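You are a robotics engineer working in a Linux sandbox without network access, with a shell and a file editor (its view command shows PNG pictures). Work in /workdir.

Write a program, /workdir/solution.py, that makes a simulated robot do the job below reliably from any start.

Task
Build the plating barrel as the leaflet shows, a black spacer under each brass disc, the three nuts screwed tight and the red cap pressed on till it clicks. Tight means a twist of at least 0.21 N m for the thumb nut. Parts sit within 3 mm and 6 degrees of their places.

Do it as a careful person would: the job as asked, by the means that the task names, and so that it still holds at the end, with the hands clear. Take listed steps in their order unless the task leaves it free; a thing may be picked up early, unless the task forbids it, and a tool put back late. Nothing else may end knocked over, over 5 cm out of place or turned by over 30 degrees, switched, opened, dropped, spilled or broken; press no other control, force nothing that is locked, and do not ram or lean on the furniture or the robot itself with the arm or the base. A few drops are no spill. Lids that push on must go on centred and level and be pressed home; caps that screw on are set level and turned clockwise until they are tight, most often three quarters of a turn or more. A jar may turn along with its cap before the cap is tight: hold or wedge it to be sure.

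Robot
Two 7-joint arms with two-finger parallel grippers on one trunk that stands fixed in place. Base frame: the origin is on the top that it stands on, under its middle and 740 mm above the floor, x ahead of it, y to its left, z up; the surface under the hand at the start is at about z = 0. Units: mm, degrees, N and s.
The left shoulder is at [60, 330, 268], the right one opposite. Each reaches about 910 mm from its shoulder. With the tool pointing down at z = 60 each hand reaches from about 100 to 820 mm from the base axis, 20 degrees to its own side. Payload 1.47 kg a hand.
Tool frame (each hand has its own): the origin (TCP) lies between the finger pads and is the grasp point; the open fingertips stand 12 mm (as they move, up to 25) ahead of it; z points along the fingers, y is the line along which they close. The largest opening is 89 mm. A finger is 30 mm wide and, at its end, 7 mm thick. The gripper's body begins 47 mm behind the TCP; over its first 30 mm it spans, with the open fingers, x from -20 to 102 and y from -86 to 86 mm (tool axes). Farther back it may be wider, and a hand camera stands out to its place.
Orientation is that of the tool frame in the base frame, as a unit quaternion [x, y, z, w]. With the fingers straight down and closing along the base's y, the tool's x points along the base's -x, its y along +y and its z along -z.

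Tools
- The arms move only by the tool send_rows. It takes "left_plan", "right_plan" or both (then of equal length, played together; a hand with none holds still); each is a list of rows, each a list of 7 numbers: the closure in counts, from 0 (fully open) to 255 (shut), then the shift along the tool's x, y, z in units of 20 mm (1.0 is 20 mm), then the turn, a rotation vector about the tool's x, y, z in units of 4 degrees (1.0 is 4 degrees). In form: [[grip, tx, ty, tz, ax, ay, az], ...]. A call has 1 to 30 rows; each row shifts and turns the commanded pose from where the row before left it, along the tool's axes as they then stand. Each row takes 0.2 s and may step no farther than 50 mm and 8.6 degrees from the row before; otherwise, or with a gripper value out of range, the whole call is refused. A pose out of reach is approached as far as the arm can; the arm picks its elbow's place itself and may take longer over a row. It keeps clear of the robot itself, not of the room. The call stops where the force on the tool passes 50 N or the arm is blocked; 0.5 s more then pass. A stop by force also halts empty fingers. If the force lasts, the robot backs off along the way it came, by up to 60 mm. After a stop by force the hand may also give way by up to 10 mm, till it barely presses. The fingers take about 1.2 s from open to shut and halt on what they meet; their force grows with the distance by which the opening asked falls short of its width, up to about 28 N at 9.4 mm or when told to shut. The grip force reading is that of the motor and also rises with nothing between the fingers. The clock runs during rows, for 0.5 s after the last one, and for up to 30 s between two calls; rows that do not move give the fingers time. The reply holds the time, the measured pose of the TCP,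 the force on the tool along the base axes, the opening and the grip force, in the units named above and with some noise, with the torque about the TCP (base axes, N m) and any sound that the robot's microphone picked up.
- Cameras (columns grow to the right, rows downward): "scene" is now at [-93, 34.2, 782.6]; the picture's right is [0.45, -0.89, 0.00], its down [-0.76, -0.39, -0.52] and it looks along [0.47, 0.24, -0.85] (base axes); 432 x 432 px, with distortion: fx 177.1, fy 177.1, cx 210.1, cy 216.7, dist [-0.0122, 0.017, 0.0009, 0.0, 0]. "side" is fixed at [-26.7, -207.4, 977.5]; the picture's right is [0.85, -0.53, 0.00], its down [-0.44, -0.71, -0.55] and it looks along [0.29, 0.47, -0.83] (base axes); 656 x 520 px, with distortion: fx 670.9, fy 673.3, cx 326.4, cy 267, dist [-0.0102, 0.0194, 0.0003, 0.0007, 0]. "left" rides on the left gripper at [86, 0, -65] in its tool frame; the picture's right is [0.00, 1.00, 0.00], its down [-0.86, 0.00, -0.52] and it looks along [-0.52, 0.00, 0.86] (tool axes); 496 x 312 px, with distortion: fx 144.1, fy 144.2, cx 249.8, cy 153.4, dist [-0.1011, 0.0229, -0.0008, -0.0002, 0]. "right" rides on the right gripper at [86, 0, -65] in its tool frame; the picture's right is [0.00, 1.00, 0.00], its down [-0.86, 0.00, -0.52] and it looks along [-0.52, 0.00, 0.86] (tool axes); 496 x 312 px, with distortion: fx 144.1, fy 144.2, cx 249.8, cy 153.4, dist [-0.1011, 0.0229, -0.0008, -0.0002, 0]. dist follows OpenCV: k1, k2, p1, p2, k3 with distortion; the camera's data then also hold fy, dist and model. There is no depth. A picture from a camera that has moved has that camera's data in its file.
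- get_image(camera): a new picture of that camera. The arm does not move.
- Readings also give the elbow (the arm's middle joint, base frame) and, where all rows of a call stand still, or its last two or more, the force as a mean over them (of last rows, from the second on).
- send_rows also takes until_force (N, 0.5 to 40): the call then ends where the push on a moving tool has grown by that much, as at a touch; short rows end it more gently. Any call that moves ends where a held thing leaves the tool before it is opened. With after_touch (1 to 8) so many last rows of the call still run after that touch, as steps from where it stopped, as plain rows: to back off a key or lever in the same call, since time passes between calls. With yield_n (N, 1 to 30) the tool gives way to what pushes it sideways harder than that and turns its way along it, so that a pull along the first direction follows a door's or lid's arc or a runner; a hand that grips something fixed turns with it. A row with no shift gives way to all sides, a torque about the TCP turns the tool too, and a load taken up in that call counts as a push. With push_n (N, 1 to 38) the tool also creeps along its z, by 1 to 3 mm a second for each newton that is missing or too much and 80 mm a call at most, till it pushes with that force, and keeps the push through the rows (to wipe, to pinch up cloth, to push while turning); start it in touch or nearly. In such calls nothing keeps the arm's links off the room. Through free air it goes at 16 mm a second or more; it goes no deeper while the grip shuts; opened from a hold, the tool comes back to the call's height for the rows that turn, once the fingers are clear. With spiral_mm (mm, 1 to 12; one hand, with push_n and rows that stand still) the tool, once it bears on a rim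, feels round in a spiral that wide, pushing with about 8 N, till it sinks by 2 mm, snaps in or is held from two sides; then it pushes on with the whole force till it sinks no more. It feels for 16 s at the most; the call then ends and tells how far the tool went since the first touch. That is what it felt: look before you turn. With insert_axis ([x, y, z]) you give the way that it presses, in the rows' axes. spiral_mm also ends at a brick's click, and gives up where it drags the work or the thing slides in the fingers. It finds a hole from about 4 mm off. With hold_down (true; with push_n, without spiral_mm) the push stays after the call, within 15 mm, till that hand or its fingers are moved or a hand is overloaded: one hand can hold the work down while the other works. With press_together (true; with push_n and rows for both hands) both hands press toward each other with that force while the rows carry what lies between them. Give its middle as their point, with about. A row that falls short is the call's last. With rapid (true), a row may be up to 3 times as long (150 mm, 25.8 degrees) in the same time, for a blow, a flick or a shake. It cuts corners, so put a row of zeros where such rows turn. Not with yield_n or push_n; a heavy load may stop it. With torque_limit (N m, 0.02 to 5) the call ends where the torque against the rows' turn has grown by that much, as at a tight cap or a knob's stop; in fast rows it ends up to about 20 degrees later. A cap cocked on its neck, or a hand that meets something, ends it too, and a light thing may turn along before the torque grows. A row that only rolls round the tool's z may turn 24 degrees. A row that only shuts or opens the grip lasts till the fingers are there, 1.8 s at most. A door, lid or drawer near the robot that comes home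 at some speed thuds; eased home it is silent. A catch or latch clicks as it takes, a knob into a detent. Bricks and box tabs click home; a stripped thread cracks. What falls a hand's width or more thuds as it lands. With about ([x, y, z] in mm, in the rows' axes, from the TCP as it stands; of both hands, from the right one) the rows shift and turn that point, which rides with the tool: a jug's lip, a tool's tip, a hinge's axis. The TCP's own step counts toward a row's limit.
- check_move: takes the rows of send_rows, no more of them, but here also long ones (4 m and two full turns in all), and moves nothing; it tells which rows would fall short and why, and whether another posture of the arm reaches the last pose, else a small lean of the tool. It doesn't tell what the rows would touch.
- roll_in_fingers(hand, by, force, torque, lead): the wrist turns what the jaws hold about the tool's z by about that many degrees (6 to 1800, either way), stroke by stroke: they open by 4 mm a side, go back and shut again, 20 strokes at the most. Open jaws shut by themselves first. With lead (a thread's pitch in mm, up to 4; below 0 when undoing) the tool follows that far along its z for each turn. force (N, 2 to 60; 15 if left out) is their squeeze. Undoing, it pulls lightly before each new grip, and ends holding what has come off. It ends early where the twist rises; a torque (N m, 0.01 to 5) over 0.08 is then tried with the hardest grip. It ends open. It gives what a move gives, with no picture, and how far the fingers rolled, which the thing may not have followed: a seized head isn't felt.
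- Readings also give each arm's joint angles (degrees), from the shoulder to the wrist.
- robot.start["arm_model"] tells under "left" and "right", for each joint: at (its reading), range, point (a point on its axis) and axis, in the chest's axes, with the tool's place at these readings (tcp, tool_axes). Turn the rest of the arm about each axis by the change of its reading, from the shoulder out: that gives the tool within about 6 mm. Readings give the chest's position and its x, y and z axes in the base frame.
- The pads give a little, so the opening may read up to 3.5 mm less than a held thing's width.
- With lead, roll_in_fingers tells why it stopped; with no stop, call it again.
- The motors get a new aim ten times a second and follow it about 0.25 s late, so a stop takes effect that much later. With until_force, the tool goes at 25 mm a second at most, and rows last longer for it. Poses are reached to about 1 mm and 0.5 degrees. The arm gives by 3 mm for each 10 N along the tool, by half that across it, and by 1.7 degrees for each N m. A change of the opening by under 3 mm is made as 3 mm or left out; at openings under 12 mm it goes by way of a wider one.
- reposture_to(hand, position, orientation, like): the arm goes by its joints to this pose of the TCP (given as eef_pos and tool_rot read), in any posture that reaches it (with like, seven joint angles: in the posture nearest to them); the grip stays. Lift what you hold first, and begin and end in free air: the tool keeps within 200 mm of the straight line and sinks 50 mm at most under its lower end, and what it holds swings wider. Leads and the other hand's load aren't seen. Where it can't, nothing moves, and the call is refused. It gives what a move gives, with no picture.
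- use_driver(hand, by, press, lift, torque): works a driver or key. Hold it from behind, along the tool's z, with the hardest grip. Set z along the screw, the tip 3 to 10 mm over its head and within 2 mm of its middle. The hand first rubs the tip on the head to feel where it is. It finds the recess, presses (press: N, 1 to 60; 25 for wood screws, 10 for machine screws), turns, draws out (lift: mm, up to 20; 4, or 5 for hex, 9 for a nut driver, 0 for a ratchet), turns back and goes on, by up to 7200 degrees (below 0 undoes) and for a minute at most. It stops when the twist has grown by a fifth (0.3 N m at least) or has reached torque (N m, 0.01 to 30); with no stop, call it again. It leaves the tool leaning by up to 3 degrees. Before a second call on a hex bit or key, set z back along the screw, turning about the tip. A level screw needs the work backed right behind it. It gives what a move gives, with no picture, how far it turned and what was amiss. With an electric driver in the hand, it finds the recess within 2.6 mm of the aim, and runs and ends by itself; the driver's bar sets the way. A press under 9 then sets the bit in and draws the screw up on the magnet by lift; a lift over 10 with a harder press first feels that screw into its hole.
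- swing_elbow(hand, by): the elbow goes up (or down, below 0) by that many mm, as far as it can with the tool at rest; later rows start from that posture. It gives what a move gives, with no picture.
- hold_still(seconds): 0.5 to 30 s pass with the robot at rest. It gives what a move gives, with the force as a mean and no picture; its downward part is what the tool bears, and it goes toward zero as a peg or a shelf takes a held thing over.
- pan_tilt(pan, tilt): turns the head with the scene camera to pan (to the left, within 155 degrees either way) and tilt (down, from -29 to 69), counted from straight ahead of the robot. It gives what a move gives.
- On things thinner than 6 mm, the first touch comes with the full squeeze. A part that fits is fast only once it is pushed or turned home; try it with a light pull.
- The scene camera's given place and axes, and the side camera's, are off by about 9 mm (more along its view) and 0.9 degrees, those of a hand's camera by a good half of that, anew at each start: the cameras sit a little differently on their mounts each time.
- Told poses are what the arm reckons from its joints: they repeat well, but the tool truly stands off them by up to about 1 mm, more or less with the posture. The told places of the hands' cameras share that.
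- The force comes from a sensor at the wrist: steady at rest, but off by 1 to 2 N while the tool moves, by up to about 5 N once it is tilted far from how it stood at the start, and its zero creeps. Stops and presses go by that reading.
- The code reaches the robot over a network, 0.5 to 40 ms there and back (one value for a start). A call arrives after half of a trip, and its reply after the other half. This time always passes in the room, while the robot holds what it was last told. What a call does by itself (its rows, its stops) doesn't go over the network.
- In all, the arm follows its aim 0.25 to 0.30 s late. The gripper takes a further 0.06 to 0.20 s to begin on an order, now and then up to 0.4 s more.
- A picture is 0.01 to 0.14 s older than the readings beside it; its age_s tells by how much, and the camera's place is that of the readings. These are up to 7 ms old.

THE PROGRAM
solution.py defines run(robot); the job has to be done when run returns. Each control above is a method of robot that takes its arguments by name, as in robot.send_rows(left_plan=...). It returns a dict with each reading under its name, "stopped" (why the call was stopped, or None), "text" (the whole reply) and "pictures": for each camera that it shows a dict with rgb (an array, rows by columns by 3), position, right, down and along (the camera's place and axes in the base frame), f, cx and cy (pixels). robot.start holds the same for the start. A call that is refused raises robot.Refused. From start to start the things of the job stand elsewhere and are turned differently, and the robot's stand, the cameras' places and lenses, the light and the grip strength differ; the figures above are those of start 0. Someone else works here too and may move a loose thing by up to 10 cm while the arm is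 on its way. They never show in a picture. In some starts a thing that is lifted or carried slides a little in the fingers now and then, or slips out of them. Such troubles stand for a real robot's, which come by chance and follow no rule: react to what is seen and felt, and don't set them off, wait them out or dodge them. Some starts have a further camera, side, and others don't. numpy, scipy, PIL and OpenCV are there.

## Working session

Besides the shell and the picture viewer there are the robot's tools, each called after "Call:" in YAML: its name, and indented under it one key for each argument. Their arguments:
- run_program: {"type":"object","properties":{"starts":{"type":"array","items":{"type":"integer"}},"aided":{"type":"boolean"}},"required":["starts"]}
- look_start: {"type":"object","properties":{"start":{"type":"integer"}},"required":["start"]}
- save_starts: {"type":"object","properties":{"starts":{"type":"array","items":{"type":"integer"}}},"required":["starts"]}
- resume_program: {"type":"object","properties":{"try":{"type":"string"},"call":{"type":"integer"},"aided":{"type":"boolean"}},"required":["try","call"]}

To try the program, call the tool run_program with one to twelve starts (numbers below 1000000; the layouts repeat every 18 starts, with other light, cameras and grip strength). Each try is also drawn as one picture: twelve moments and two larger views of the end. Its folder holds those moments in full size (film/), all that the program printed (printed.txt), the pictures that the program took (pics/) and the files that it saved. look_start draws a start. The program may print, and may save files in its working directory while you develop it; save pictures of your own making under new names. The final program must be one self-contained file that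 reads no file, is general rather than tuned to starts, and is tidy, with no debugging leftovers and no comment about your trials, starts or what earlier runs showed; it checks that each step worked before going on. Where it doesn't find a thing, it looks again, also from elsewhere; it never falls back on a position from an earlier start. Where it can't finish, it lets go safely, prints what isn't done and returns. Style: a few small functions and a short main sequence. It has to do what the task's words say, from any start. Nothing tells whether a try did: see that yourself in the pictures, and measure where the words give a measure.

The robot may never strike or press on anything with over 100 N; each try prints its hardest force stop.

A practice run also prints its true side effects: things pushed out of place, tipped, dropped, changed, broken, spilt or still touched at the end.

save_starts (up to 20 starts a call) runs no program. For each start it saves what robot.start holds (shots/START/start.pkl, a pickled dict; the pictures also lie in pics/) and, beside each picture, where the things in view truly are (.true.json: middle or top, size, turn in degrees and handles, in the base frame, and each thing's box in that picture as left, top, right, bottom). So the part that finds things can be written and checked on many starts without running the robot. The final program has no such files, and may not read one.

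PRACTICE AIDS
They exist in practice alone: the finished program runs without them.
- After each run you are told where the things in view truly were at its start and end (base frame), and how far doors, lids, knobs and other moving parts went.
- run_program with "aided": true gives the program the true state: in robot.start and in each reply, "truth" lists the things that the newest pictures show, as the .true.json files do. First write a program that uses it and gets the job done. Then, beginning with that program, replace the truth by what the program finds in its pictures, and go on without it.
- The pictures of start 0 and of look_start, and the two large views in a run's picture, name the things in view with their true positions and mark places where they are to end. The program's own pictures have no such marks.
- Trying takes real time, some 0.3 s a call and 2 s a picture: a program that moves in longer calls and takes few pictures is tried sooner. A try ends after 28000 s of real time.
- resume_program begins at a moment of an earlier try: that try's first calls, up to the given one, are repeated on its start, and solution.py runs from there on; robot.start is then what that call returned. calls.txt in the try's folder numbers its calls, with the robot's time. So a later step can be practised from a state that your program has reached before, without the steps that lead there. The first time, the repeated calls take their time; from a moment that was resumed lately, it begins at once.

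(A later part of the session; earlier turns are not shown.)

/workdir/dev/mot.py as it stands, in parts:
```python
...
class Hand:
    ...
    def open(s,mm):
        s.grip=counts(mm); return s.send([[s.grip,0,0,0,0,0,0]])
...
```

View /workdir/view/a.png

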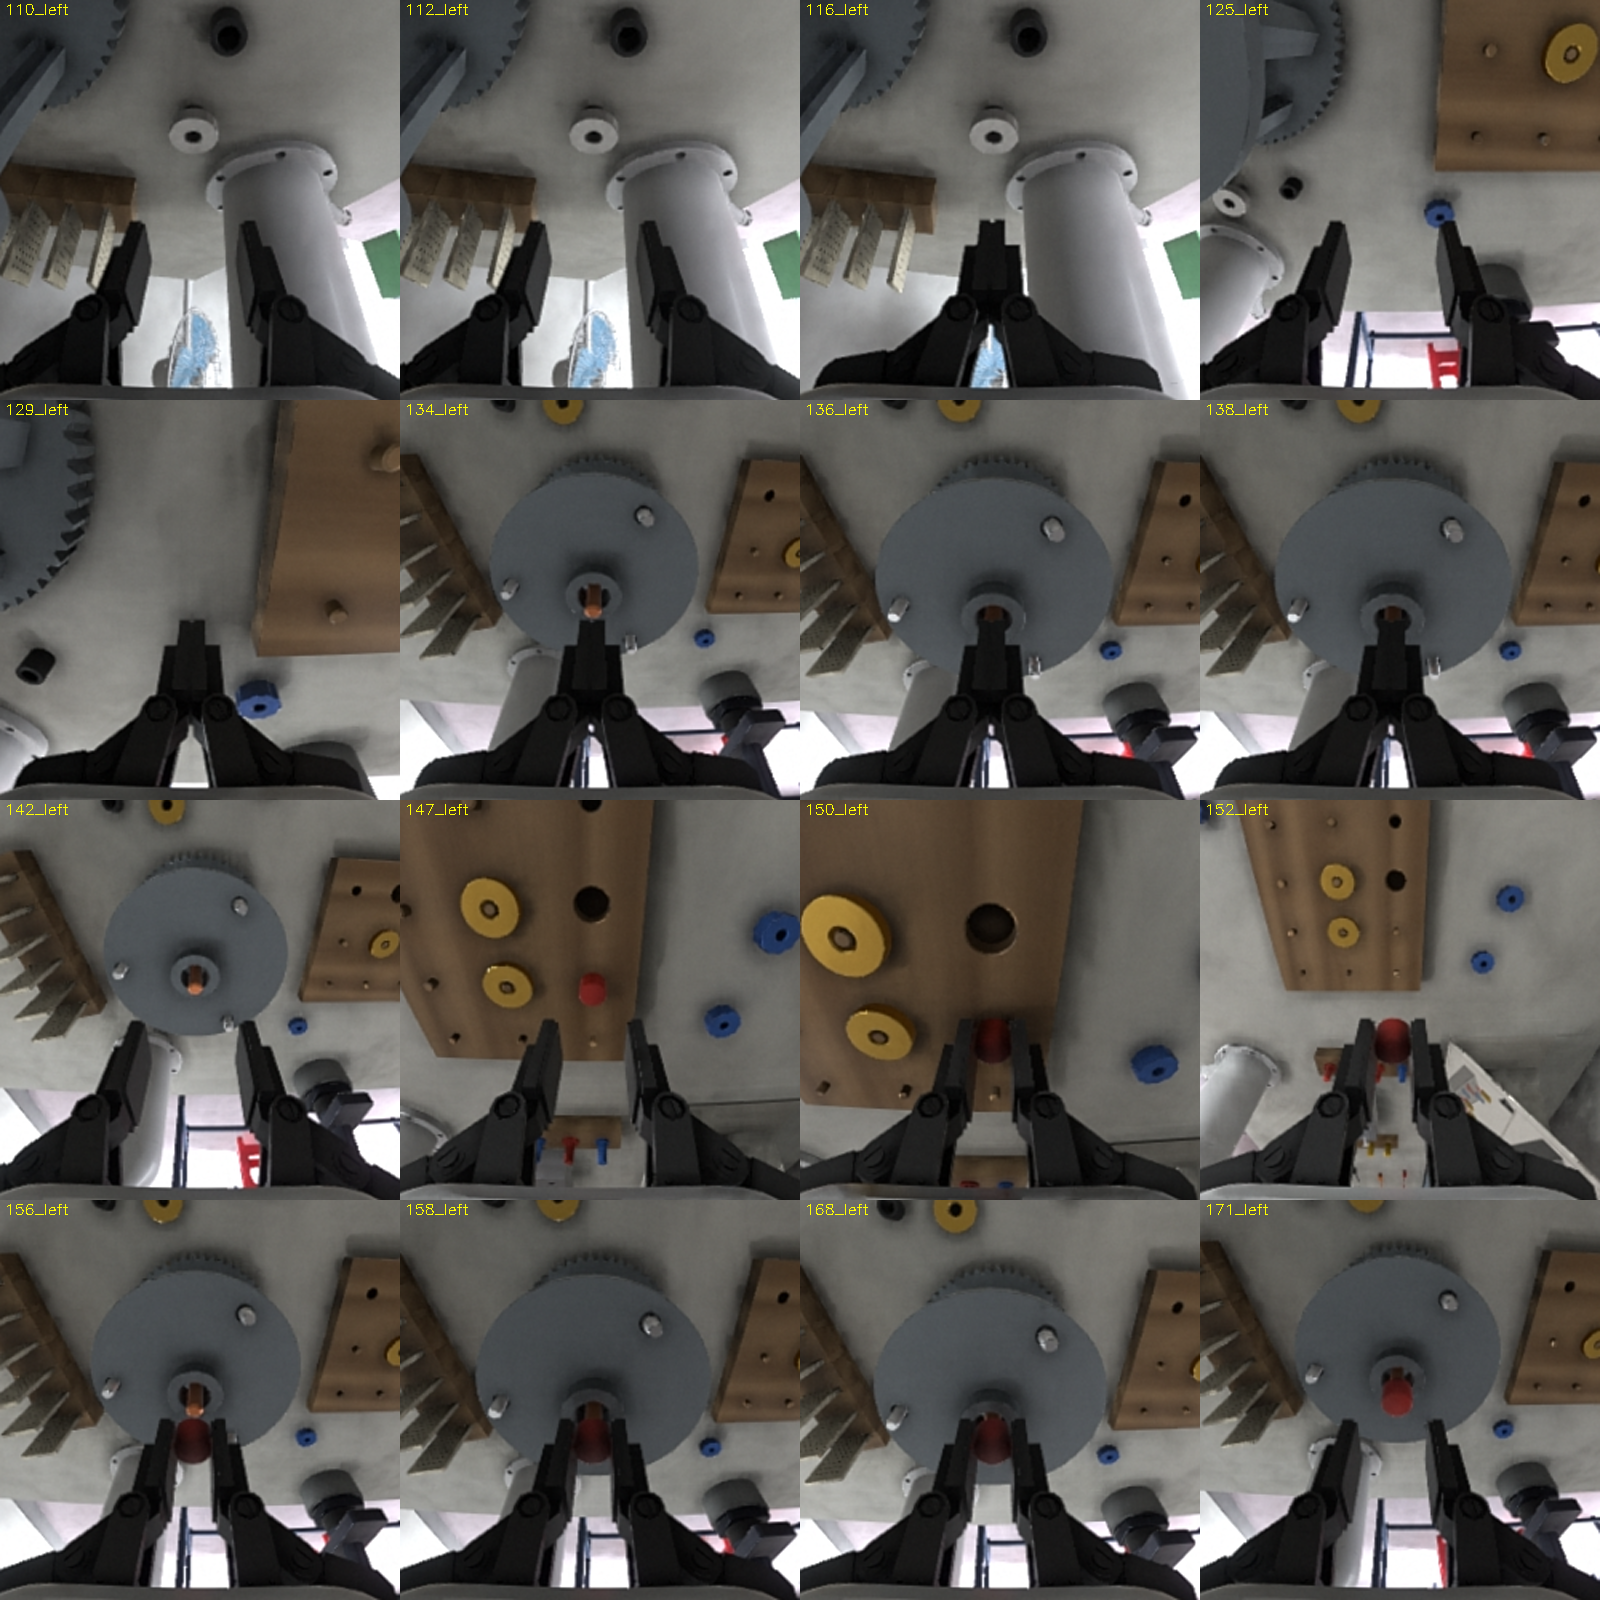

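```bash
cd /workdir; grep -n "" runs/003_start0/solution.py | sed -n 28,70p; tail -12 runs/003_start0/printed.txt
```

```text
28:            if rep['stopped']: print('stopped',rep['stopped']); break
29:        return rep
30:    def close(s,g):
31:        s.grip=g
32:        return s.send([[g,0,0,0,0,0,0]])
33:    def shot(s,name=None):
34:        rep=s.r.get_image(camera=s.side)
35:        return rep
36:def run(robot):
37:    L=Arm(robot,'left'); R=Arm(robot,'right')
38:    shots=[]
39:    def snap(a):
40:        rep=a.shot(); rep['last']=a.rep; shots.append(rep); print('snap',len(shots)-1,a.p,a.R.as_quat())
41:    R.go([400,-150,312],down())
42:    print('--- settle')
43:    L.go([376,450,295],down()); print(L.p,L.rep['time'])
44:    for i in range(3):
45:        L.send([[0,0,0,0,0,0,0]]); print(L.p,L.rep['time'])
46:    rep=robot.hold_still(seconds=1); print(rep['left_eef_pos'])
47:    for d in (0.2,0.2,0.2,0.5,0.5,-0.2,-0.2,-0.2,-0.5,-0.5,2,-2,10,-10,40,-40):
48:        L.send([[0,0,d/20,0,0,0,0]]); print(d,L.p,L.rep['left_tool_rot'],L.rep['time'])
49:    print('--- grip')
50:    for g in (0,40,80,120,160,200,220,240,255,240,220,200,160,120,80,40,0):
51:        rep=L.close(g); print(g,rep['left_opening'],rep['left_finger_force'],rep['time'],L.p)
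52:    print(robot.check_move(left_plan=[[0,0,0,0,0,0,-30]]))
53:    print(robot.check_move(left_plan=[[0,0,0,0,0,0,30]]))
54:    print(robot.check_move(left_plan=[[0,-30,0,0,0,0,0]]))
55:    print(robot.check_move(left_plan=[[0,15,-7,10,0,0,0]]))
56:    # leaflet
57:    for p,yaw,tilt in [([480,400,250],-10,-15),([480,300,250],-20,-15),([440,380,170],-10,-15),([440,290,170],-20,-15)]:
58:        L.go(p,down(yaw,tilt)); snap(L)
59:    L.go([376,350,300],down(-90))
60:    # view the right gripper from the side
61:    R.go([350,-50,300],down(0))
62:    L.go([350,130,250],down(-90,-60)); snap(L)
63:    R.close(255); snap(L)
64:    R.go([350,-50,300],down(-90)); snap(L)
65:    R.close(160); snap(L)
66:    R.close(0); snap(L)
67:    rep=robot.get_image(camera='side'); shots.append(rep)
68:    pickle.dump(shots,open('shots.pkl','wb'))
{'stopped': None, 'text': 'every row is in reach', 'every row is in reach': '', 'pictures': {}}
{'stopped': None, 'text': 'left hand would fall short: row 1 (row 1: the arm is stretched; short by 262.0 mm and 0.0 degrees; no clear posture reaches the last pose from here)', 'left hand would fall short': 'row 1 (row 1: the arm is stretched; short by 262.0 mm and 0.0 degrees; no clear posture reaches the last pose from here)', 'pictures': {}}
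{'stopped': None, 'text': "left hand would fall short: row 1 (row 1: the arm would meet the robot's body; short by 193.0 mm and 0.0 degrees; no clear posture reaches the last pose from here)", 'left hand would fall short': "row 1 (row 1: the arm would meet the robot's body; short by 193.0 mm and 0.0 degrees; no clear posture reaches the last pose from here)", 'pictures': {}}
snap 0 [479.4 400.1 249.6] [ 0.08696709  0.98762625 -0.01199546  0.12995082]
snap 1 [479.7 299.8 250.2] [ 0.17303201  0.97618061 -0.02200407  0.12902387]
snap 2 [440.7 380.3 170.2] [ 0.08697608  0.98772841 -0.01399615  0.12896454]
snap 3 [439.7 289.7 169.8] [ 0.16898893  0.97693601 -0.01999869  0.12899155]
snap 4 [350.7 130.9 248.6] [ 0.61203734  0.61503752 -0.35002135  0.35302153]
snap 5 [350.7 130.9 248.6] [ 0.61203734  0.61503752 -0.35002135  0.35302153]
snap 6 [350.7 130.9 248.6] [ 0.61203734  0.61503752 -0.35002135  0.35302153]
snap 7 [350.7 130.9 248.6] [ 0.61203734  0.61503752 -0.35002135  0.35302153]
snap 8 [350.7 130.9 248.6] [ 0.61203734  0.61503752 -0.35002135  0.35302153]
```

```bash
cd /workdir; ls; ls dev runs; cat dev/mot.py; cat dev/exp.py
```

```text
dev
mont.py
pics
runs
shots
solution.py
start0
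truth.py
view
dev:
__pycache__
ba.py
base0.py
exp.py
geo.py
kin.py
mk.py
mot.py
t1.py
t2.py
t3.py
x0left.npy

runs:
002_start0
003_start0
004_start0
005_start14
006_start10
007_start13
008_start0
009_start0
010_start0
011_start0
012_start0
013_start0
014_start0
015_start0
016_start0
017_start0
import numpy as np, time
from scipy.spatial.transform import Rotation as Rot
from scipy.optimize import least_squares
np.set_printoptions(suppress=True,precision=1,linewidth=170)
def wrap(a): return (a+180)%360-180
def unit(d): return np.array([np.cos(np.radians(d)),np.sin(np.radians(d)),0.])
def bearing(v): return np.degrees(np.arctan2(v[1],v[0]))
def upright(h): return np.array([unit(h),unit(h-90),[0,0,-1.]]).T
def counts(mm): return float(np.clip((88.8-mm)/.35,0,255)) if mm>0 else 255.
class Hand:
    def __init__(s,robot,side):
        s.robot,s.side,s.grip=robot,side,0.
        m=robot.start['arm_model'][side]; chest=np.array(robot.start['chest position'])
        s.at=np.array(m['at']); s.limits=np.array(m['range']); s.points=np.array(m['point'])+chest
        s.axes=np.array(m['axis']); s.tcp=np.array(m['tcp'])+chest; s.tool=np.array(m['tool_axes']).T
        s.shoulder=s.points[0]; s.sense=np.sign(s.axes[0,2]); s.note(robot.start)
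    def note(s,rep):
        g=lambda k:np.array(rep[f'{s.side}_{k}'],float)
        s.pos,s.rot,s.joints,s.opening,s.force=g('eef_pos'),Rot.from_quat(g('tool_rot')).as_matrix(),g('joint angles'),float(g('opening')),g('contact_force')
        s.heading=bearing(s.rot[:,0]); s.rep=rep; return rep
    def forward(s,q):
        R,t=np.eye(3),np.zeros(3)
        for p,Rj in zip(s.points,Rot.from_rotvec(s.axes*(q-s.at)[:,None],degrees=True).as_matrix()):
            t,R=t+R@(p-Rj@p),R@Rj
        return R@s.tcp+t,R@s.tool
    def posture(s,pos,flip):
        d=pos-s.shoulder; r=np.hypot(*d[:2]); reach=r+(76 if flip else -76)
        dist=np.hypot(reach,d[2]+247)
        if not 136<dist<640: return None
        lean=90-np.degrees(np.arctan2(d[2]+247,reach)+np.arccos((297.7**2+dist**2-351.2**2)/(2*297.7*dist)))-10.2
        bend=180-np.degrees(np.arccos((297.7**2+351.2**2-dist**2)/(2*297.7*351.2)))+22.9
        seed=np.array([s.sense*bearing(d),lean,0,bend,168*flip,(180-bend-lean)*(-1 if flip else 1)])
        def miss(q):
            p,R=s.forward(np.r_[q,0]); return np.r_[p-pos,300*R[:2,2],.002*q[2],.02*(q[4]-seed[4])]
        lo,hi=s.limits[:6,0]+2,s.limits[:6,1]-2
        o=least_squares(miss,np.clip(seed,lo+.1,hi-.1),bounds=(lo,hi),max_nfev=25,xtol=1e-4)
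        return o.x if np.linalg.norm(o.fun[:5])<1 else None
    def wrist(s,q,heading): return wrap(-s.sense*(heading-bearing(s.forward(np.r_[q,0])[1][:,0])))
    def jump(s,pos,heading,flip=0):
        pos=np.array(pos,float); q=s.posture(pos,flip)
        if q is None: print('no ik',pos,flip); return False
        q=np.r_[q,np.clip(s.wrist(q,heading),-174,174)]; t0=s.rep['time']
        try: s.note(s.robot.reposture_to(hand=s.side,position=pos.tolist(),orientation=Rot.from_matrix(upright(heading)).as_quat().tolist(),like=q.tolist()))
        except s.robot.Refused as e: print('refused',pos,heading,flip,q,e); return False
        if s.rep['stopped'] or abs(s.joints-q).max()>10: print('jump',s.rep['stopped'],q,s.joints)
        return True
    def rows(s,pos,R,step=45):
        rv=Rot.from_matrix(s.rot.T@R).as_rotvec(degrees=True); d=np.array(pos)-s.pos
        n=int(max(1,np.ceil(np.linalg.norm(d)/step),np.ceil(np.linalg.norm(rv)/8)))
        return [[s.grip,*((s.rot@Rot.from_rotvec(rv*i/n,degrees=True).as_matrix()).T@d/n/20).tolist(),*(rv/n/4).tolist()] for i in range(n)]
    def send(s,rows,**k): return s.note(s.robot.send_rows(**{s.side+'_plan':rows},**k))
    def line(s,pos,heading=None,step=45,R=None,**k):
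        return s.send(s.rows(pos,upright(s.heading if heading is None else heading) if R is None else R,step),**k)
    def check(s,pos,heading=None):
        return s.robot.check_move(**{s.side+'_plan':s.rows(pos,upright(s.heading if heading is None else heading),20)})['text']
    def open(s,mm):
        s.grip=counts(mm); return s.send([[s.grip,0,0,0,0,0,0]])
    def still(s,n=1,**k): return s.send([[s.grip,0,0,0,0,0,0]]*n,**k)
    def shot(s): return s.robot.get_image(camera=s.side)['pictures'][s.side]
    def say(s,tag=''):
        r=s.rep; ex={k:v for k,v in r.items() if not k.startswith(('left','right','chest','head','text','time','pict','truth','stopped'))}
        print(f"{tag:10s} t={r['time']} {s.pos} h={s.heading:.1f} F={s.force} T={r[s.side+'_torque']} op={s.opening} gf={r[s.side+'_finger_force']} st={r['stopped']} {ex or ''}")
import sys,pickle; sys.path.insert(0,'/workdir/dev')
from mot import *
def hands(robot,start=0,grips=(0,0)):
    if 'arm_model' not in robot.start:
        s0=pickle.load(open(f'/workdir/shots/{start}/start.pkl','rb'))
        robot.start['arm_model']=s0['arm_model']; robot.start.setdefault('chest position',s0['chest position'])
    L,R=Hand(robot,'left'),Hand(robot,'right'); L.grip,R.grip=grips
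    return L,R
def P(x,y,z): return np.array([x,y,z],float)
def to(h,p,heading=None,step=45,**k):
    h.line(p,heading,step,**k)
def fine(h,p,heading):
    for i in range(2):
        h.line(p,heading,20); 
        if np.linalg.norm(h.pos-p)<0.4: break
def side(robot): robot.get_image(camera='side')
def shut(h): h.grip=255; h.send([[255,0,0,0,0,0,0]])
def extra(rep): print('   ', ' | '.join(l for l in rep['text'].split('\n') if not l.startswith(('left_','right_','chest','head','time')))[:700])
def leaned(h,lean): return upright(h)@Rot.from_euler('y',-lean,degrees=True).as_matrix()
def ik(s,pos,R):
    d=pos-247*R[:,2]-s.shoulder; reach=np.hypot(*d[:2])-76; dist=np.hypot(reach,d[2])
    if not 100<dist<645: return None
    dist=max(dist,140)
    lean=90-np.degrees(np.arctan2(d[2],reach)+np.arccos((297.7**2+dist**2-351.2**2)/(2*297.7*dist)))-10.2
    bend=180-np.degrees(np.arccos((297.7**2+351.2**2-dist**2)/(2*297.7*351.2)))+22.9
    seed=np.array([s.sense*bearing(d),lean,0,bend,0,180-bend-lean,wrap(-s.sense*(bearing(R[:,0])-bearing(d)))])
    def miss(q):
        p,Q=s.forward(q); return np.r_[p-pos,200*(Q-R).ravel(),.01*q[2]]
    lo,hi=s.limits[:,0]+2,s.limits[:,1]-2
    o=least_squares(miss,np.clip(seed,lo+.1,hi-.1),bounds=(lo,hi),max_nfev=30,xtol=1e-4)
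    return o.x if np.linalg.norm(o.fun[:12])<1 else None
def leap(s,pos,R):
    pos=np.array(pos,float); q=ik(s,pos,R)
    if q is None: print('no ik',pos); return False
    try: s.note(s.robot.reposture_to(hand=s.side,position=pos.tolist(),orientation=Rot.from_matrix(R).as_quat().tolist(),like=q.tolist()))
    except s.robot.Refused as e: print('refused',pos,q,e); return False
    return True
def chk(s,pos,R): return s.robot.check_move(**{s.side+'_plan':s.rows(pos,R,10 if np.linalg.norm(pos-s.pos)<290 else 20)})['text'][:230]
```

```bash
cd /workdir; cat dev/ba.py; cat dev/geo.py; cat dev/mk.py; cat truth.py; python truth.py | head -150
```

```text
import numpy as np, cv2, pickle, json, glob
from scipy.spatial.transform import Rotation as Rot
from scipy.optimize import least_squares
class View:
    def __init__(s,pic):
        s.rgb=pic['rgb']; s.p0=np.array(pic['position'],float)
        s.R0=Rot.from_matrix(np.array([pic['right'],pic['down'],pic['along']],float).T).as_matrix()
        s.K=np.array([[pic['f'],0,pic['cx']],[0,pic['fy'],pic['cy']],[0,0,1.]]); s.dist=np.array(pic['dist'],float)
        s.set(np.zeros(6))
    def set(s,x):
        s.R=s.R0@Rot.from_rotvec(np.radians(x[3:6])).as_matrix(); s.p=s.p0+s.R0@x[:3]
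    def proj(s,P):
        P=np.asarray(P,float); c=(P-s.p)@s.R; z=np.maximum(c[...,2],1e-3); x=c[...,0]/z; y=c[...,1]/z
        r2=np.minimum(x*x+y*y,25); k1,k2,p1,p2,k3=s.dist; d=1+r2*(k1+r2*(k2+r2*k3))
        u=x*d+2*p1*x*y+p2*(r2+2*x*x); v=y*d+p1*(r2+2*y*y)+2*p2*x*y
        return np.stack([s.K[0,0]*u+s.K[0,2],s.K[1,1]*v+s.K[1,2]],-1)
    def norm(s,uv):
        uv=np.asarray(uv,float).reshape(-1,1,2)
        n=cv2.undistortPointsIter(uv,s.K,s.dist,None,None,(3,60,1e-6)).reshape(-1,2)
        n=np.c_[n,np.ones(len(n))]; return n/np.linalg.norm(n,axis=1)[:,None]
    def rays(s,uv): return s.norm(uv)@s.R.T
    def onz(s,uv,z):
        d=s.rays(uv); return s.p+d*((z-s.p[2])/d[:,2])[:,None]
    def top(s,c,z,half,res):
        g=np.arange(-half,half+1e-6,res); X,Y=np.meshgrid(g+c[0],c[1]-g)
        uv=s.proj(np.stack([X,Y,np.full_like(X,z)],-1)).astype(np.float32)
        return cv2.remap(s.rgb,uv[...,0],uv[...,1],cv2.INTER_CUBIC)
def load(f):
    pic=json.load(open(f[:-4]+'.json')); pic['rgb']=cv2.imread(f)[:,:,::-1].copy(); return View(pic)
def feats(v):
    g=cv2.cvtColor(v.rgb,cv2.COLOR_RGB2GRAY)
    m=np.full(g.shape,255,np.uint8); m[175:]=0
    kp,de=cv2.SIFT_create(contrastThreshold=0.01,enable_precise_upscale=True).detectAndCompute(g,m)
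    return np.array([k.pt for k in kp]),de,np.array([k.size for k in kp])
def calibrate(V,verbose=True):
    F=[feats(v) for v in V]; N=[v.norm(f[0]) for v,f in zip(V,F)]
    I=[];J=[];A=[];B=[]
    bf=cv2.BFMatcher()
    for i in range(len(V)):
        for j in range(i):
            if np.linalg.norm(V[i].p0-V[j].p0)<25: continue
            for a,b in bf.knnMatch(F[i][1],F[j][1],k=2):
                if a.distance<0.7*b.distance and max(F[i][2][a.queryIdx],F[j][2][a.trainIdx])<10:
                    I.append(i);J.append(j);A.append(N[i][a.queryIdx]);B.append(N[j][a.trainIdx])
    I,J,A,B=map(np.array,(I,J,A,B))
    def geom(x):
        for v in V: v.set(x)
        R=np.array([v.R for v in V]); p=np.array([v.p for v in V])
        a=np.einsum('nij,nj->ni',R[I],A); b=np.einsum('nij,nj->ni',R[J],B); t=p[J]-p[I]
        return a,b,t,p
    def res(x):
        a,b,t,p=geom(x); t=t/np.linalg.norm(t,axis=1)[:,None]
        na=np.cross(t,a); nb=np.cross(t,b)
        return 144*np.sum(na*b,1)/np.sqrt(np.sum(na*na,1)+np.sum(nb*nb,1))
    x=np.zeros(6)
    for sc in (3,1,0.3):
        r=least_squares(lambda x:np.r_[res(x),x[:3]/30],x,loss='cauchy',f_scale=sc); x=r.x
    e=res(x); ok=abs(e)<0.6
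    a,b,t,p=geom(x); n=np.cross(a,b); s=np.sum(np.cross(t,b)*n,1)/np.sum(n*n,1); P=p[I]+a*s[:,None]
    ok&=(np.linalg.norm(n,axis=1)>0.15)&(s>0)
    cov=np.linalg.inv(r.jac.T@r.jac)*0.2**2
    if verbose: print('matches',len(e),ok.sum(),'med',np.median(abs(e)).round(3),'x',x.round(2),'sd',np.sqrt(np.diag(cov)).round(2),'tool',(V[0].R0@x[:3]).round(2))
    return x,P[ok]
if __name__=='__main__':
    for side,runs in (('left',['002']),('left',['003']),('left',['002','003']),('right',['002'])):
        V=[load(f) for r in runs for f in sorted(glob.glob(f'/workdir/runs/{r}_start0/pics/*_{side}.png'))]
        x,P=calibrate(V)
        z=P[:,2]; h,b=np.histogram(z,np.arange(-10,30,1)); print(h)
import sys; sys.path.insert(0,'/workdir/dev')
from ba import *
from scipy.ndimage import map_coordinates, gaussian_filter
np.set_printoptions(suppress=True,precision=2,linewidth=160)
def ring(c,r,z,n=48,a0=0):
    a=np.linspace(0,2*np.pi,n,endpoint=False)+a0; u=np.c_[np.cos(a),np.sin(a),0*a]
    return np.array([c[0],c[1],z])+r*u, np.c_[-u[:,1],u[:,0],0*a]
def find(v,ch,P,T,sign,reach=2.0):
    uv=v.proj(P); t=v.proj(P+0.1*T)-uv; t/=np.linalg.norm(t,axis=1)[:,None]; n=np.c_[-t[:,1],t[:,0]]
    s=np.arange(-reach-.5,reach+.51,.125); q=uv[:,None]+s[None,:,None]*n[:,None]
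    pr=map_coordinates(ch,[q[...,1],q[...,0]],order=3,mode='nearest')
    g=(pr[:,8:]-pr[:,:-8]); g=g*np.reshape(sign,(-1,1)) if np.any(sign) else abs(g); s=s[4:-4]
    k=g.argmax(1); w=g.max(1); ok=(k>0)&(k<len(s)-1)&(w>0)
    return uv+s[k][:,None]*n,n,w*ok
def grey(v): return gaussian_filter(v.rgb.astype(float).mean(2),0.5)
def circle(v,ch,c,r,z,sign,fitr=True,reach=2):
    th=np.array([c[0],c[1],r],float)
    for it in range(4):
        P,T=ring(th,th[2],z); q,n,w=find(v,ch,P,T,sign,reach); ok=w>0.2*np.median(w)
        f=lambda t:np.r_[np.sum((v.proj(ring(t,t[2],z)[0])-q)*n,1)[ok],(t[2]-r)*(0 if fitr else 30)]
        o=least_squares(f,th,loss='cauchy',f_scale=0.3); th=o.x
    return th,np.median(abs(o.fun))
def shots(run):
    S=pickle.load(open(glob.glob(f'/workdir/runs/{run}_*/shots.pkl')[0],'rb')); return [View(s['pic']) for s in S],S
import sys,cv2,numpy as np
# usage: mk.py out scale cols [crop x0,y0,x1,y1 or -] files...
out=sys.argv[1]; sc=float(sys.argv[2]); cols=int(sys.argv[3]); crop=sys.argv[4]; files=sys.argv[5:]
ims=[]
for f in files:
    im=cv2.imread(f)
    if crop!='-':
        x0,y0,x1,y1=map(int,crop.split(',')); im=im[y0:y1,x0:x1]
    im=cv2.resize(im,None,fx=sc,fy=sc,interpolation=cv2.INTER_CUBIC if sc>1 else cv2.INTER_AREA)
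    cv2.putText(im,f.split('/')[-1][:-4],(4,14),0,0.5,(0,255,255),1)
    ims.append(im)
h=max(i.shape[0] for i in ims); w=max(i.shape[1] for i in ims)
ims=[cv2.copyMakeBorder(i,0,h-i.shape[0],0,w-i.shape[1],0) for i in ims]
while len(ims)%cols: ims.append(np.zeros_like(ims[0]))
cv2.imwrite(out,np.vstack([np.hstack(ims[i:i+cols]) for i in range(0,len(ims),cols)]))
import json,glob
def truth(i):
    out={}
    for f in glob.glob(f'shots/{i}/pics/*.true.json'):
        for t in json.load(open(f))['things']:
            out[(t['name'],tuple(t['centre']))]=t
    return sorted(out.values(),key=lambda t:t['name'])
if __name__=='__main__':
    for i in range(18):
        T=truth(i)
        s=f'{i}: '
        last=None
        for t in T:
            if t['name']!=last: s+='\n   '+t['name'][-8:]+' '
            last=t['name']
            s+=f"{[int(x) for x in t['centre']]}"+(f"y{t['yaw']:.0f}" if t['name'] in('barrel gear wheel','end plate','contact rod','punched panel') else '')+' '
        print(s.replace('\n   ',' |').replace(', ',','))
0:  |ar wheel [300,238,65]y-91  |ing bush [161,284,11]  |act disc [429,268,4] [288,-1,22] [288,-57,22]  |tact rod [350,55,74]y-90  |nd plate [237,614,12]y161  |ed panel [197,415,53]y-77 [230,423,53]y-77 [263,431,53]y-77 [296,438,53]y-77 [329,446,53]y-77 [363,454,53]y-77  |spacer [432,322,8] [447,171,8] [170,223,8] 
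1:  |ar wheel [316,316,65]y-81  |ing bush [448,141,11]  |act disc [181,243,4] [299,107,22] [302,51,22]  |tact rod [358,166,74]y-87  |nd plate [168,697,12]y-6  |ed panel [112,481,53]y-69 [144,493,53]y-69 [176,506,53]y-69 [207,518,53]y-69 [239,530,53]y-69 [271,542,53]y-69  |spacer [131,199,8] [183,294,8] [196,337,8] 
2:  |ar wheel [308,171,65]y-89  |ing bush [425,112,11]  |act disc [163,238,4] [146,60,4] [317,-156,22]  |tact rod [387,-49,74]y-94  |nd plate [328,487,12]y26  |ed panel [230,310,53]y-90 [264,310,53]y-90 [298,310,53]y-90 [332,310,53]y-90 [366,310,53]y-90 [400,310,53]y-90  |spacer [410,58,8] [192,36,8] [175,159,8] 
3:  |ar wheel [278,36,65]y-88  |ing bush [498,-182,11]  |act disc [465,-294,4] [147,-177,4] [409,31,4]  |tact rod [380,-170,74]y-101  |nd plate [317,432,12]y-47  |ed panel [190,251,53]y-107 [222,241,53]y-107 [255,231,53]y-107 [287,221,53]y-107 [320,211,53]y-107 [352,201,53]y-107  |spacer [396,-33,8] [163,44,8] [236,-256,26] 
4:  |ar wheel [290,40,65]y-90  |ing bush [94,-33,11]  |act disc [421,-45,4] [459,-311,4] [308,-248,22]  |tact rod [374,-138,74]y-92  |nd plate [273,399,12]y63  |ed panel [172,209,53]y-84 [206,212,53]y-84 [240,216,53]y-84 [274,220,53]y-84 [308,223,53]y-84 [341,227,53]y-84  |spacer [131,39,8] [184,-26,8] [246,-246,26] 
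5:  |ar wheel [259,144,65]y44  |ing bush [417,104,11]  |act disc [406,229,4] [144,-7,4] [309,-157,22]  |tact rod [366,-42,74]y-88  |nd plate [331,494,12]y36  |ed panel [196,330,53]y-90 [230,330,53]y-90 [264,330,53]y-90 [298,330,53]y-90 [332,330,53]y-90 [366,330,53]y-90  |spacer [437,-52,8] [244,-104,26] [247,-160,26] 
6:  |ar wheel [245,95,65]y-93  |ing bush [391,-84,11]  |act disc [423,-180,4] [256,-145,22] [383,15,4]  |tact rod [318,-89,74]y-91  |nd plate [360,472,12]y-62  |ed panel [181,251,53]y-86 [215,253,53]y-86 [249,256,53]y-86 [282,258,53]y-86 [316,261,53]y-86 [350,264,53]y-86  |spacer [104,-81,8] [101,145,8] [97,-224,8] 
7:  |ar wheel [194,47,65]y119  |ing bush [150,-221,11]  |act disc [414,-18,4] [476,-247,4] [461,-310,4]  |tact rod [363,-121,74]y-93  |nd plate [364,376,12]y57  |ed panel [244,208,53]y-87 [278,209,53]y-87 [312,211,53]y-87 [345,213,53]y-87 [379,215,53]y-87 [413,217,53]y-87  |spacer [425,-156,8] [152,-127,8] [426,-94,8] 
8:  |ar wheel [280,144,65]y6  |ing bush [310,-84,17]  |act disc [142,157,4] [250,-99,22] [263,-153,22]  |tact rod [297,-29,74]y-76  |nd plate [508,462,12]y-44  |ed panel [231,290,53]y-86 [265,293,53]y-86 [299,295,53]y-86 [333,298,53]y-86 [367,300,53]y-86 [401,303,53]y-86  |spacer [423,-45,8] [439,-143,8] [428,47,8] 
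9:  |ar wheel [241,252,65]y95  |ing bush [335,127,11]  |act disc [151,94,4] [432,128,4] [380,219,4]  |tact rod [352,52,74]y-90  |nd plate [310,610,12]y-114  |ed panel [180,413,53]y-84 [213,416,53]y-84 [247,420,53]y-84 [281,423,53]y-84 [315,427,53]y-84 [349,430,53]y-84  |spacer [443,82,8] [137,36,8] [229,-61,26] 
10:  |ar wheel [308,235,65]y-92  |ing bush [439,153,11]  |act disc [159,245,4] [174,119,4] [437,59,4]  |tact rod [367,74,74]y-90  |nd plate [416,629,12]y-86  |ed panel [176,397,53]y-73 [208,407,53]y-73 [241,417,53]y-73 [273,427,53]y-73 [306,437,53]y-73 [338,447,53]y-73  |spacer [472,-37,8] [142,172,8] [324,-187,8] 
11:  |ar wheel [223,48,65]y1  |ing bush [429,81,11]  |act disc [475,-230,4] [350,-52,4] [305,-238,22]  |tact rod [367,-126,74]y-90  |nd plate [322,412,12]y-78  |ed panel [266,217,53]y-92 [300,215,53]y-92 [334,214,53]y-92 [368,212,53]y-92 [402,211,53]y-92 [436,210,53]y-92  |spacer [432,-63,8] [352,-389,8] [149,-248,8] 
12:  |ar wheel [33,153,65]y94  |ing bush [543,-149,11]  |act disc [369,147,4] [120,8,4] [391,82,4]  |tact rod [317,-26,74]y-90  |nd plate [311,514,12]y-11  |ed panel [208,257,53]y-55 [236,277,53]y-55 [264,296,53]y-55 [292,315,53]y-55 [320,334,53]y-55 [348,354,53]y-55  |spacer [270,112,8] [276,67,8] [242,186,8] 
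13:  |ar wheel [211,-166,65]y89  |ing bush [427,-113,11]  |act disc [145,-489,4] [433,-330,4] [363,-243,4]  |tact rod [360,-334,74]y-92  |nd plate [465,174,12]y-179  |ed panel [136,39,53]y-110 [168,27,53]y-110 [200,16,53]y-110 [232,4,53]y-110 [264,-8,53]y-110 [296,-19,53]y-110  |spacer [407,-62,8] [361,-119,8] [396,-176,8] 
14:  |ar wheel [293,-160,65]y-91  |ing bush [437,-123,11]  |act disc [147,-118,4] [285,-411,22] [292,-467,22]  |tact rod [340,-348,74]y-83  |nd plate [249,203,12]y112  |ed panel [121,-22,53]y-88 [155,-21,53]y-88 [189,-19,53]y-88 [223,-18,53]y-88 [257,-17,53]y-88 [291,-16,53]y-88  |spacer [429,-78,8] [140,-249,8] [238,-271,8] 
15:  |ar wheel [264,252,65]y-106  |ing bush [525,31,11]  |act disc [305,42,22] [145,9,4] [457,-63,4]  |tact rod [367,42,74]y-90  |nd plate [232,612,12]y126  |ed panel [217,425,53]y-93 [251,424,53]y-93 [285,422,53]y-93 [319,420,53]y-93 [352,418,53]y-93 [386,417,53]y-93  |spacer [134,188,8] [426,269,8] [387,135,8] 
16:  |ar wheel [290,40,65]y-90  |ing bush [123,-43,11]  |act disc [438,45,4] [301,-184,22] [302,-240,22]  |tact rod [363,-128,74]y-90  |nd plate [381,394,12]y70  |ed panel [143,225,53]y-93 [177,224,53]y-93 [211,222,53]y-93 [245,221,53]y-93 [279,219,53]y-93 [313,218,53]y-93  |spacer [346,145,8] [164,90,8] [155,-235,8] 
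17:  |ar wheel [227,263,65]y-2  |ing bush [285,125,11]  |act disc [262,46,22] [94,214,4] [252,-65,22]  |tact rod [324,41,74]y-95  |nd plate [195,626,12]y15  |ed panel [210,429,53]y-91 [244,429,53]y-91 [278,429,53]y-91 [312,428,53]y-91 [346,428,53]y-91 [380,428,53]y-91  |spacer [336,246,8] [181,132,8] [86,152,8] 
```

View /workdir/start0/pics/000_side.png

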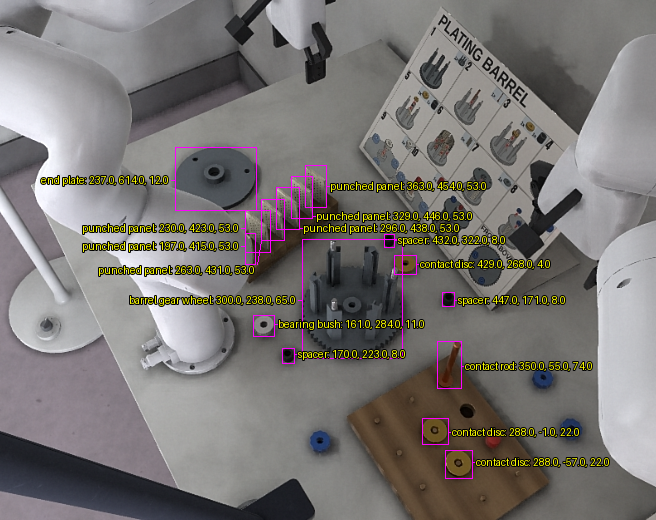

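```bash
cd /workdir; python dev/mk.py view/scenes.png 1 6 - $(for i in $(seq 0 17); do ls shots/$i/pics/*_scene.png; done); ls shots/0/pics shots/1/pics; ls view | head -100; ls runs/002_start0/pics | head -50
```

```text
shots/0/pics:
000_left.json
000_left.png
000_left.true.json
000_right.json
000_right.png
000_right.true.json
000_scene.json
000_scene.png
000_scene.true.json
000_side.json
000_side.png
000_side.true.json

shots/1/pics:
000_left.json
000_left.png
000_left.true.json
000_right.json
000_right.png
000_right.true.json
000_scene.json
000_scene.png
000_scene.true.json
000_side.json
000_side.png
000_side.true.json
a.png
b.png
hand0.png
hand1.png
hand2.png
leaf0.png
scenes.png
side0.png
side1.png
side2.png
side3.png
side4.png
000_left.json
000_left.png
000_right.json
000_right.png
000_scene.json
000_scene.png
000_side.json
000_side.png
005_left.json
005_left.png
007_left.json
007_left.png
009_left.json
009_left.png
011_left.json
011_left.png
013_left.json
013_left.png
015_left.json
015_left.png
018_left.json
018_left.png
020_left.json
020_left.png
022_left.json
022_left.png
025_left.json
025_left.png
027_left.json
027_left.png
029_left.json
029_left.png
032_left.json
032_left.png
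034_left.json
034_left.png
038_right.json
038_right.png
040_right.json
040_right.png
042_right.json
042_right.png
044_right.json
044_right.png
046_right.json
046_right.png
049_right.json
049_right.png
```

```bash
cd /workdir; python dev/mk.py view/a.png 1 3 - runs/002_start0/pics/0{05,07,09,11,13,15,18,20,22}_left.png runs/002_start0/pics/0{38,40,42,44,46,49}_right.png; python - <<'E'
import json
for f in ['shots/0/pics/000_left.true.json','shots/0/pics/000_scene.true.json']:
    print(open(f).read()[:1500])
E
cat runs/002_start0/calls.txt | cut -c1-200 | head -60
```

```text
{"time_s": 0.0, "things": [{"name": "barrel gear wheel", "centre": [300.0, 238.0, 65.0], "size": [162.0, 161.0, 131.0], "yaw": -91.0, "tilt": 0, "foot_top_z": [0.0, 131.0], "box": [1, 28, 167, 120]}, {"name": "punched panel", "centre": [197.0, 415.0, 53.0], "size": [48.0, 5.0, 90.0], "yaw": -77.0, "tilt": 0, "foot_top_z": [8.0, 98.0], "box": [156, -8, 204, 24]}, {"name": "punched panel", "centre": [230.0, 423.0, 53.0], "size": [48.0, 5.0, 90.0], "yaw": -77.0, "tilt": 0, "foot_top_z": [8.0, 98.0], "box": [168, 22, 211, 45]}, {"name": "punched panel", "centre": [263.0, 431.0, 53.0], "size": [48.0, 5.0, 90.0], "yaw": -77.0, "tilt": 0, "foot_top_z": [8.0, 98.0], "box": [177, 48, 217, 64]}, {"name": "punched panel", "centre": [296.0, 438.0, 53.0], "size": [48.0, 5.0, 90.0], "yaw": -77.0, "tilt": 0, "foot_top_z": [8.0, 98.0], "box": [186, 71, 221, 82]}, {"name": "punched panel", "centre": [329.0, 446.0, 53.0], "size": [48.0, 5.0, 90.0], "yaw": -77.0, "tilt": 0, "foot_top_z": [8.0, 98.0], "box": [194, 88, 227, 102]}, {"name": "punched panel", "centre": [363.0, 454.0, 53.0], "size": [48.0, 5.0, 90.0], "yaw": -77.0, "tilt": 0, "foot_top_z": [8.0, 98.0], "box": [201, 104, 231, 120]}, {"name": "contact rod",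 "centre": [350.0, 55.0, 74.0], "size": [24.0, 24.0, 131.0], "yaw": -90.0, "tilt": 0, "foot_top_z": [9.0, 140.0], "box": [-61, 93, 73, 123]}, {"name": "spacer", "centre": [432.0, 322.0, 8.0], "size": [18.0, 18.0, 16.0], "yaw": -93.0, "tilt": 0, "foot_top_z": [0.0, 16.0], "box": [171,
{"time_s": 0.0, "things": [{"name": "barrel gear wheel", "centre": [300.0, 238.0, 65.0], "size": [162.0, 161.0, 131.0], "yaw": -91.0, "tilt": 0, "foot_top_z": [0.0, 131.0], "box": [190, 202, 223, 240]}, {"name": "punched panel", "centre": [197.0, 415.0, 53.0], "size": [48.0, 5.0, 90.0], "yaw": -77.0, "tilt": 0, "foot_top_z": [8.0, 98.0]}, {"name": "punched panel", "centre": [230.0, 423.0, 53.0], "size": [48.0, 5.0, 90.0], "yaw": -77.0, "tilt": 0, "foot_top_z": [8.0, 98.0]}, {"name": "punched panel", "centre": [263.0, 431.0, 53.0], "size": [48.0, 5.0, 90.0], "yaw": -77.0, "tilt": 0, "foot_top_z": [8.0, 98.0]}, {"name": "punched panel", "centre": [296.0, 438.0, 53.0], "size": [48.0, 5.0, 90.0], "yaw": -77.0, "tilt": 0, "foot_top_z": [8.0, 98.0], "box": [164, 199, 176, 209]}, {"name": "punched panel", "centre": [329.0, 446.0, 53.0], "size": [48.0, 5.0, 90.0], "yaw": -77.0, "tilt": 0, "foot_top_z": [8.0, 98.0], "box": [167, 193, 178, 204]}, {"name": "punched panel", "centre": [363.0, 454.0, 53.0], "size": [48.0, 5.0, 90.0], "yaw": -77.0, "tilt": 0, "foot_top_z": [8.0, 98.0], "box": [169, 189, 180, 199]}, {"name": "contact rod", "centre": [350.0, 55.0, 74.0], "size": [24.0, 24.0, 131.0], "yaw": -90.0, "tilt": 0, "foot_top_z": [9.0, 140.0], "box": [242, 216, 250, 232]}, {"name": "spacer", "centre": [432.0, 322.0, 8.0], "size": [18.0, 18.0, 16.0], "yaw": -93.0, "tilt": 0, "foot_top_z": [0.0, 16.0]}, {"name": "contact disc", "centre": [429.0, 268.0, 4.0], "size": [36.0, 36.0, 8.0], "
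1 2.0 s send_rows
2 3.9 s send_rows
3 6.2 s send_rows
4 6.2 s get_image
5 7.1 s send_rows
6 7.1 s get_image
7 8.1 s send_rows
8 8.1 s get_image
9 9.0 s send_rows
10 9.1 s get_image
11 10.4 s send_rows
12 10.4 s get_image
13 11.1 s send_rows
14 11.2 s get_image
15 13.1 s send_rows
16 13.1 s get_image
17 14.5 s send_rows
18 14.5 s get_image
19 16.6 s send_rows
20 16.6 s get_image
21 18.5 s send_rows
22 18.5 s get_image
23 19.5 s send_rows
24 19.5 s get_image
25 22.4 s send_rows
26 22.4 s get_image
27 25.0 s send_rows
28 25.0 s get_image
29 25.9 s send_rows
30 25.9 s get_image
31 28.5 s send_rows
32 30.0 s send_rows
33 30.0 s get_image
34 31.2 s send_rows
35 31.2 s get_image
36 32.3 s send_rows
37 32.3 s get_image
38 33.3 s send_rows
39 33.3 s get_image
40 34.4 s send_rows
41 34.5 s get_image
42 36.5 s send_rows
43 36.5 s get_image
```

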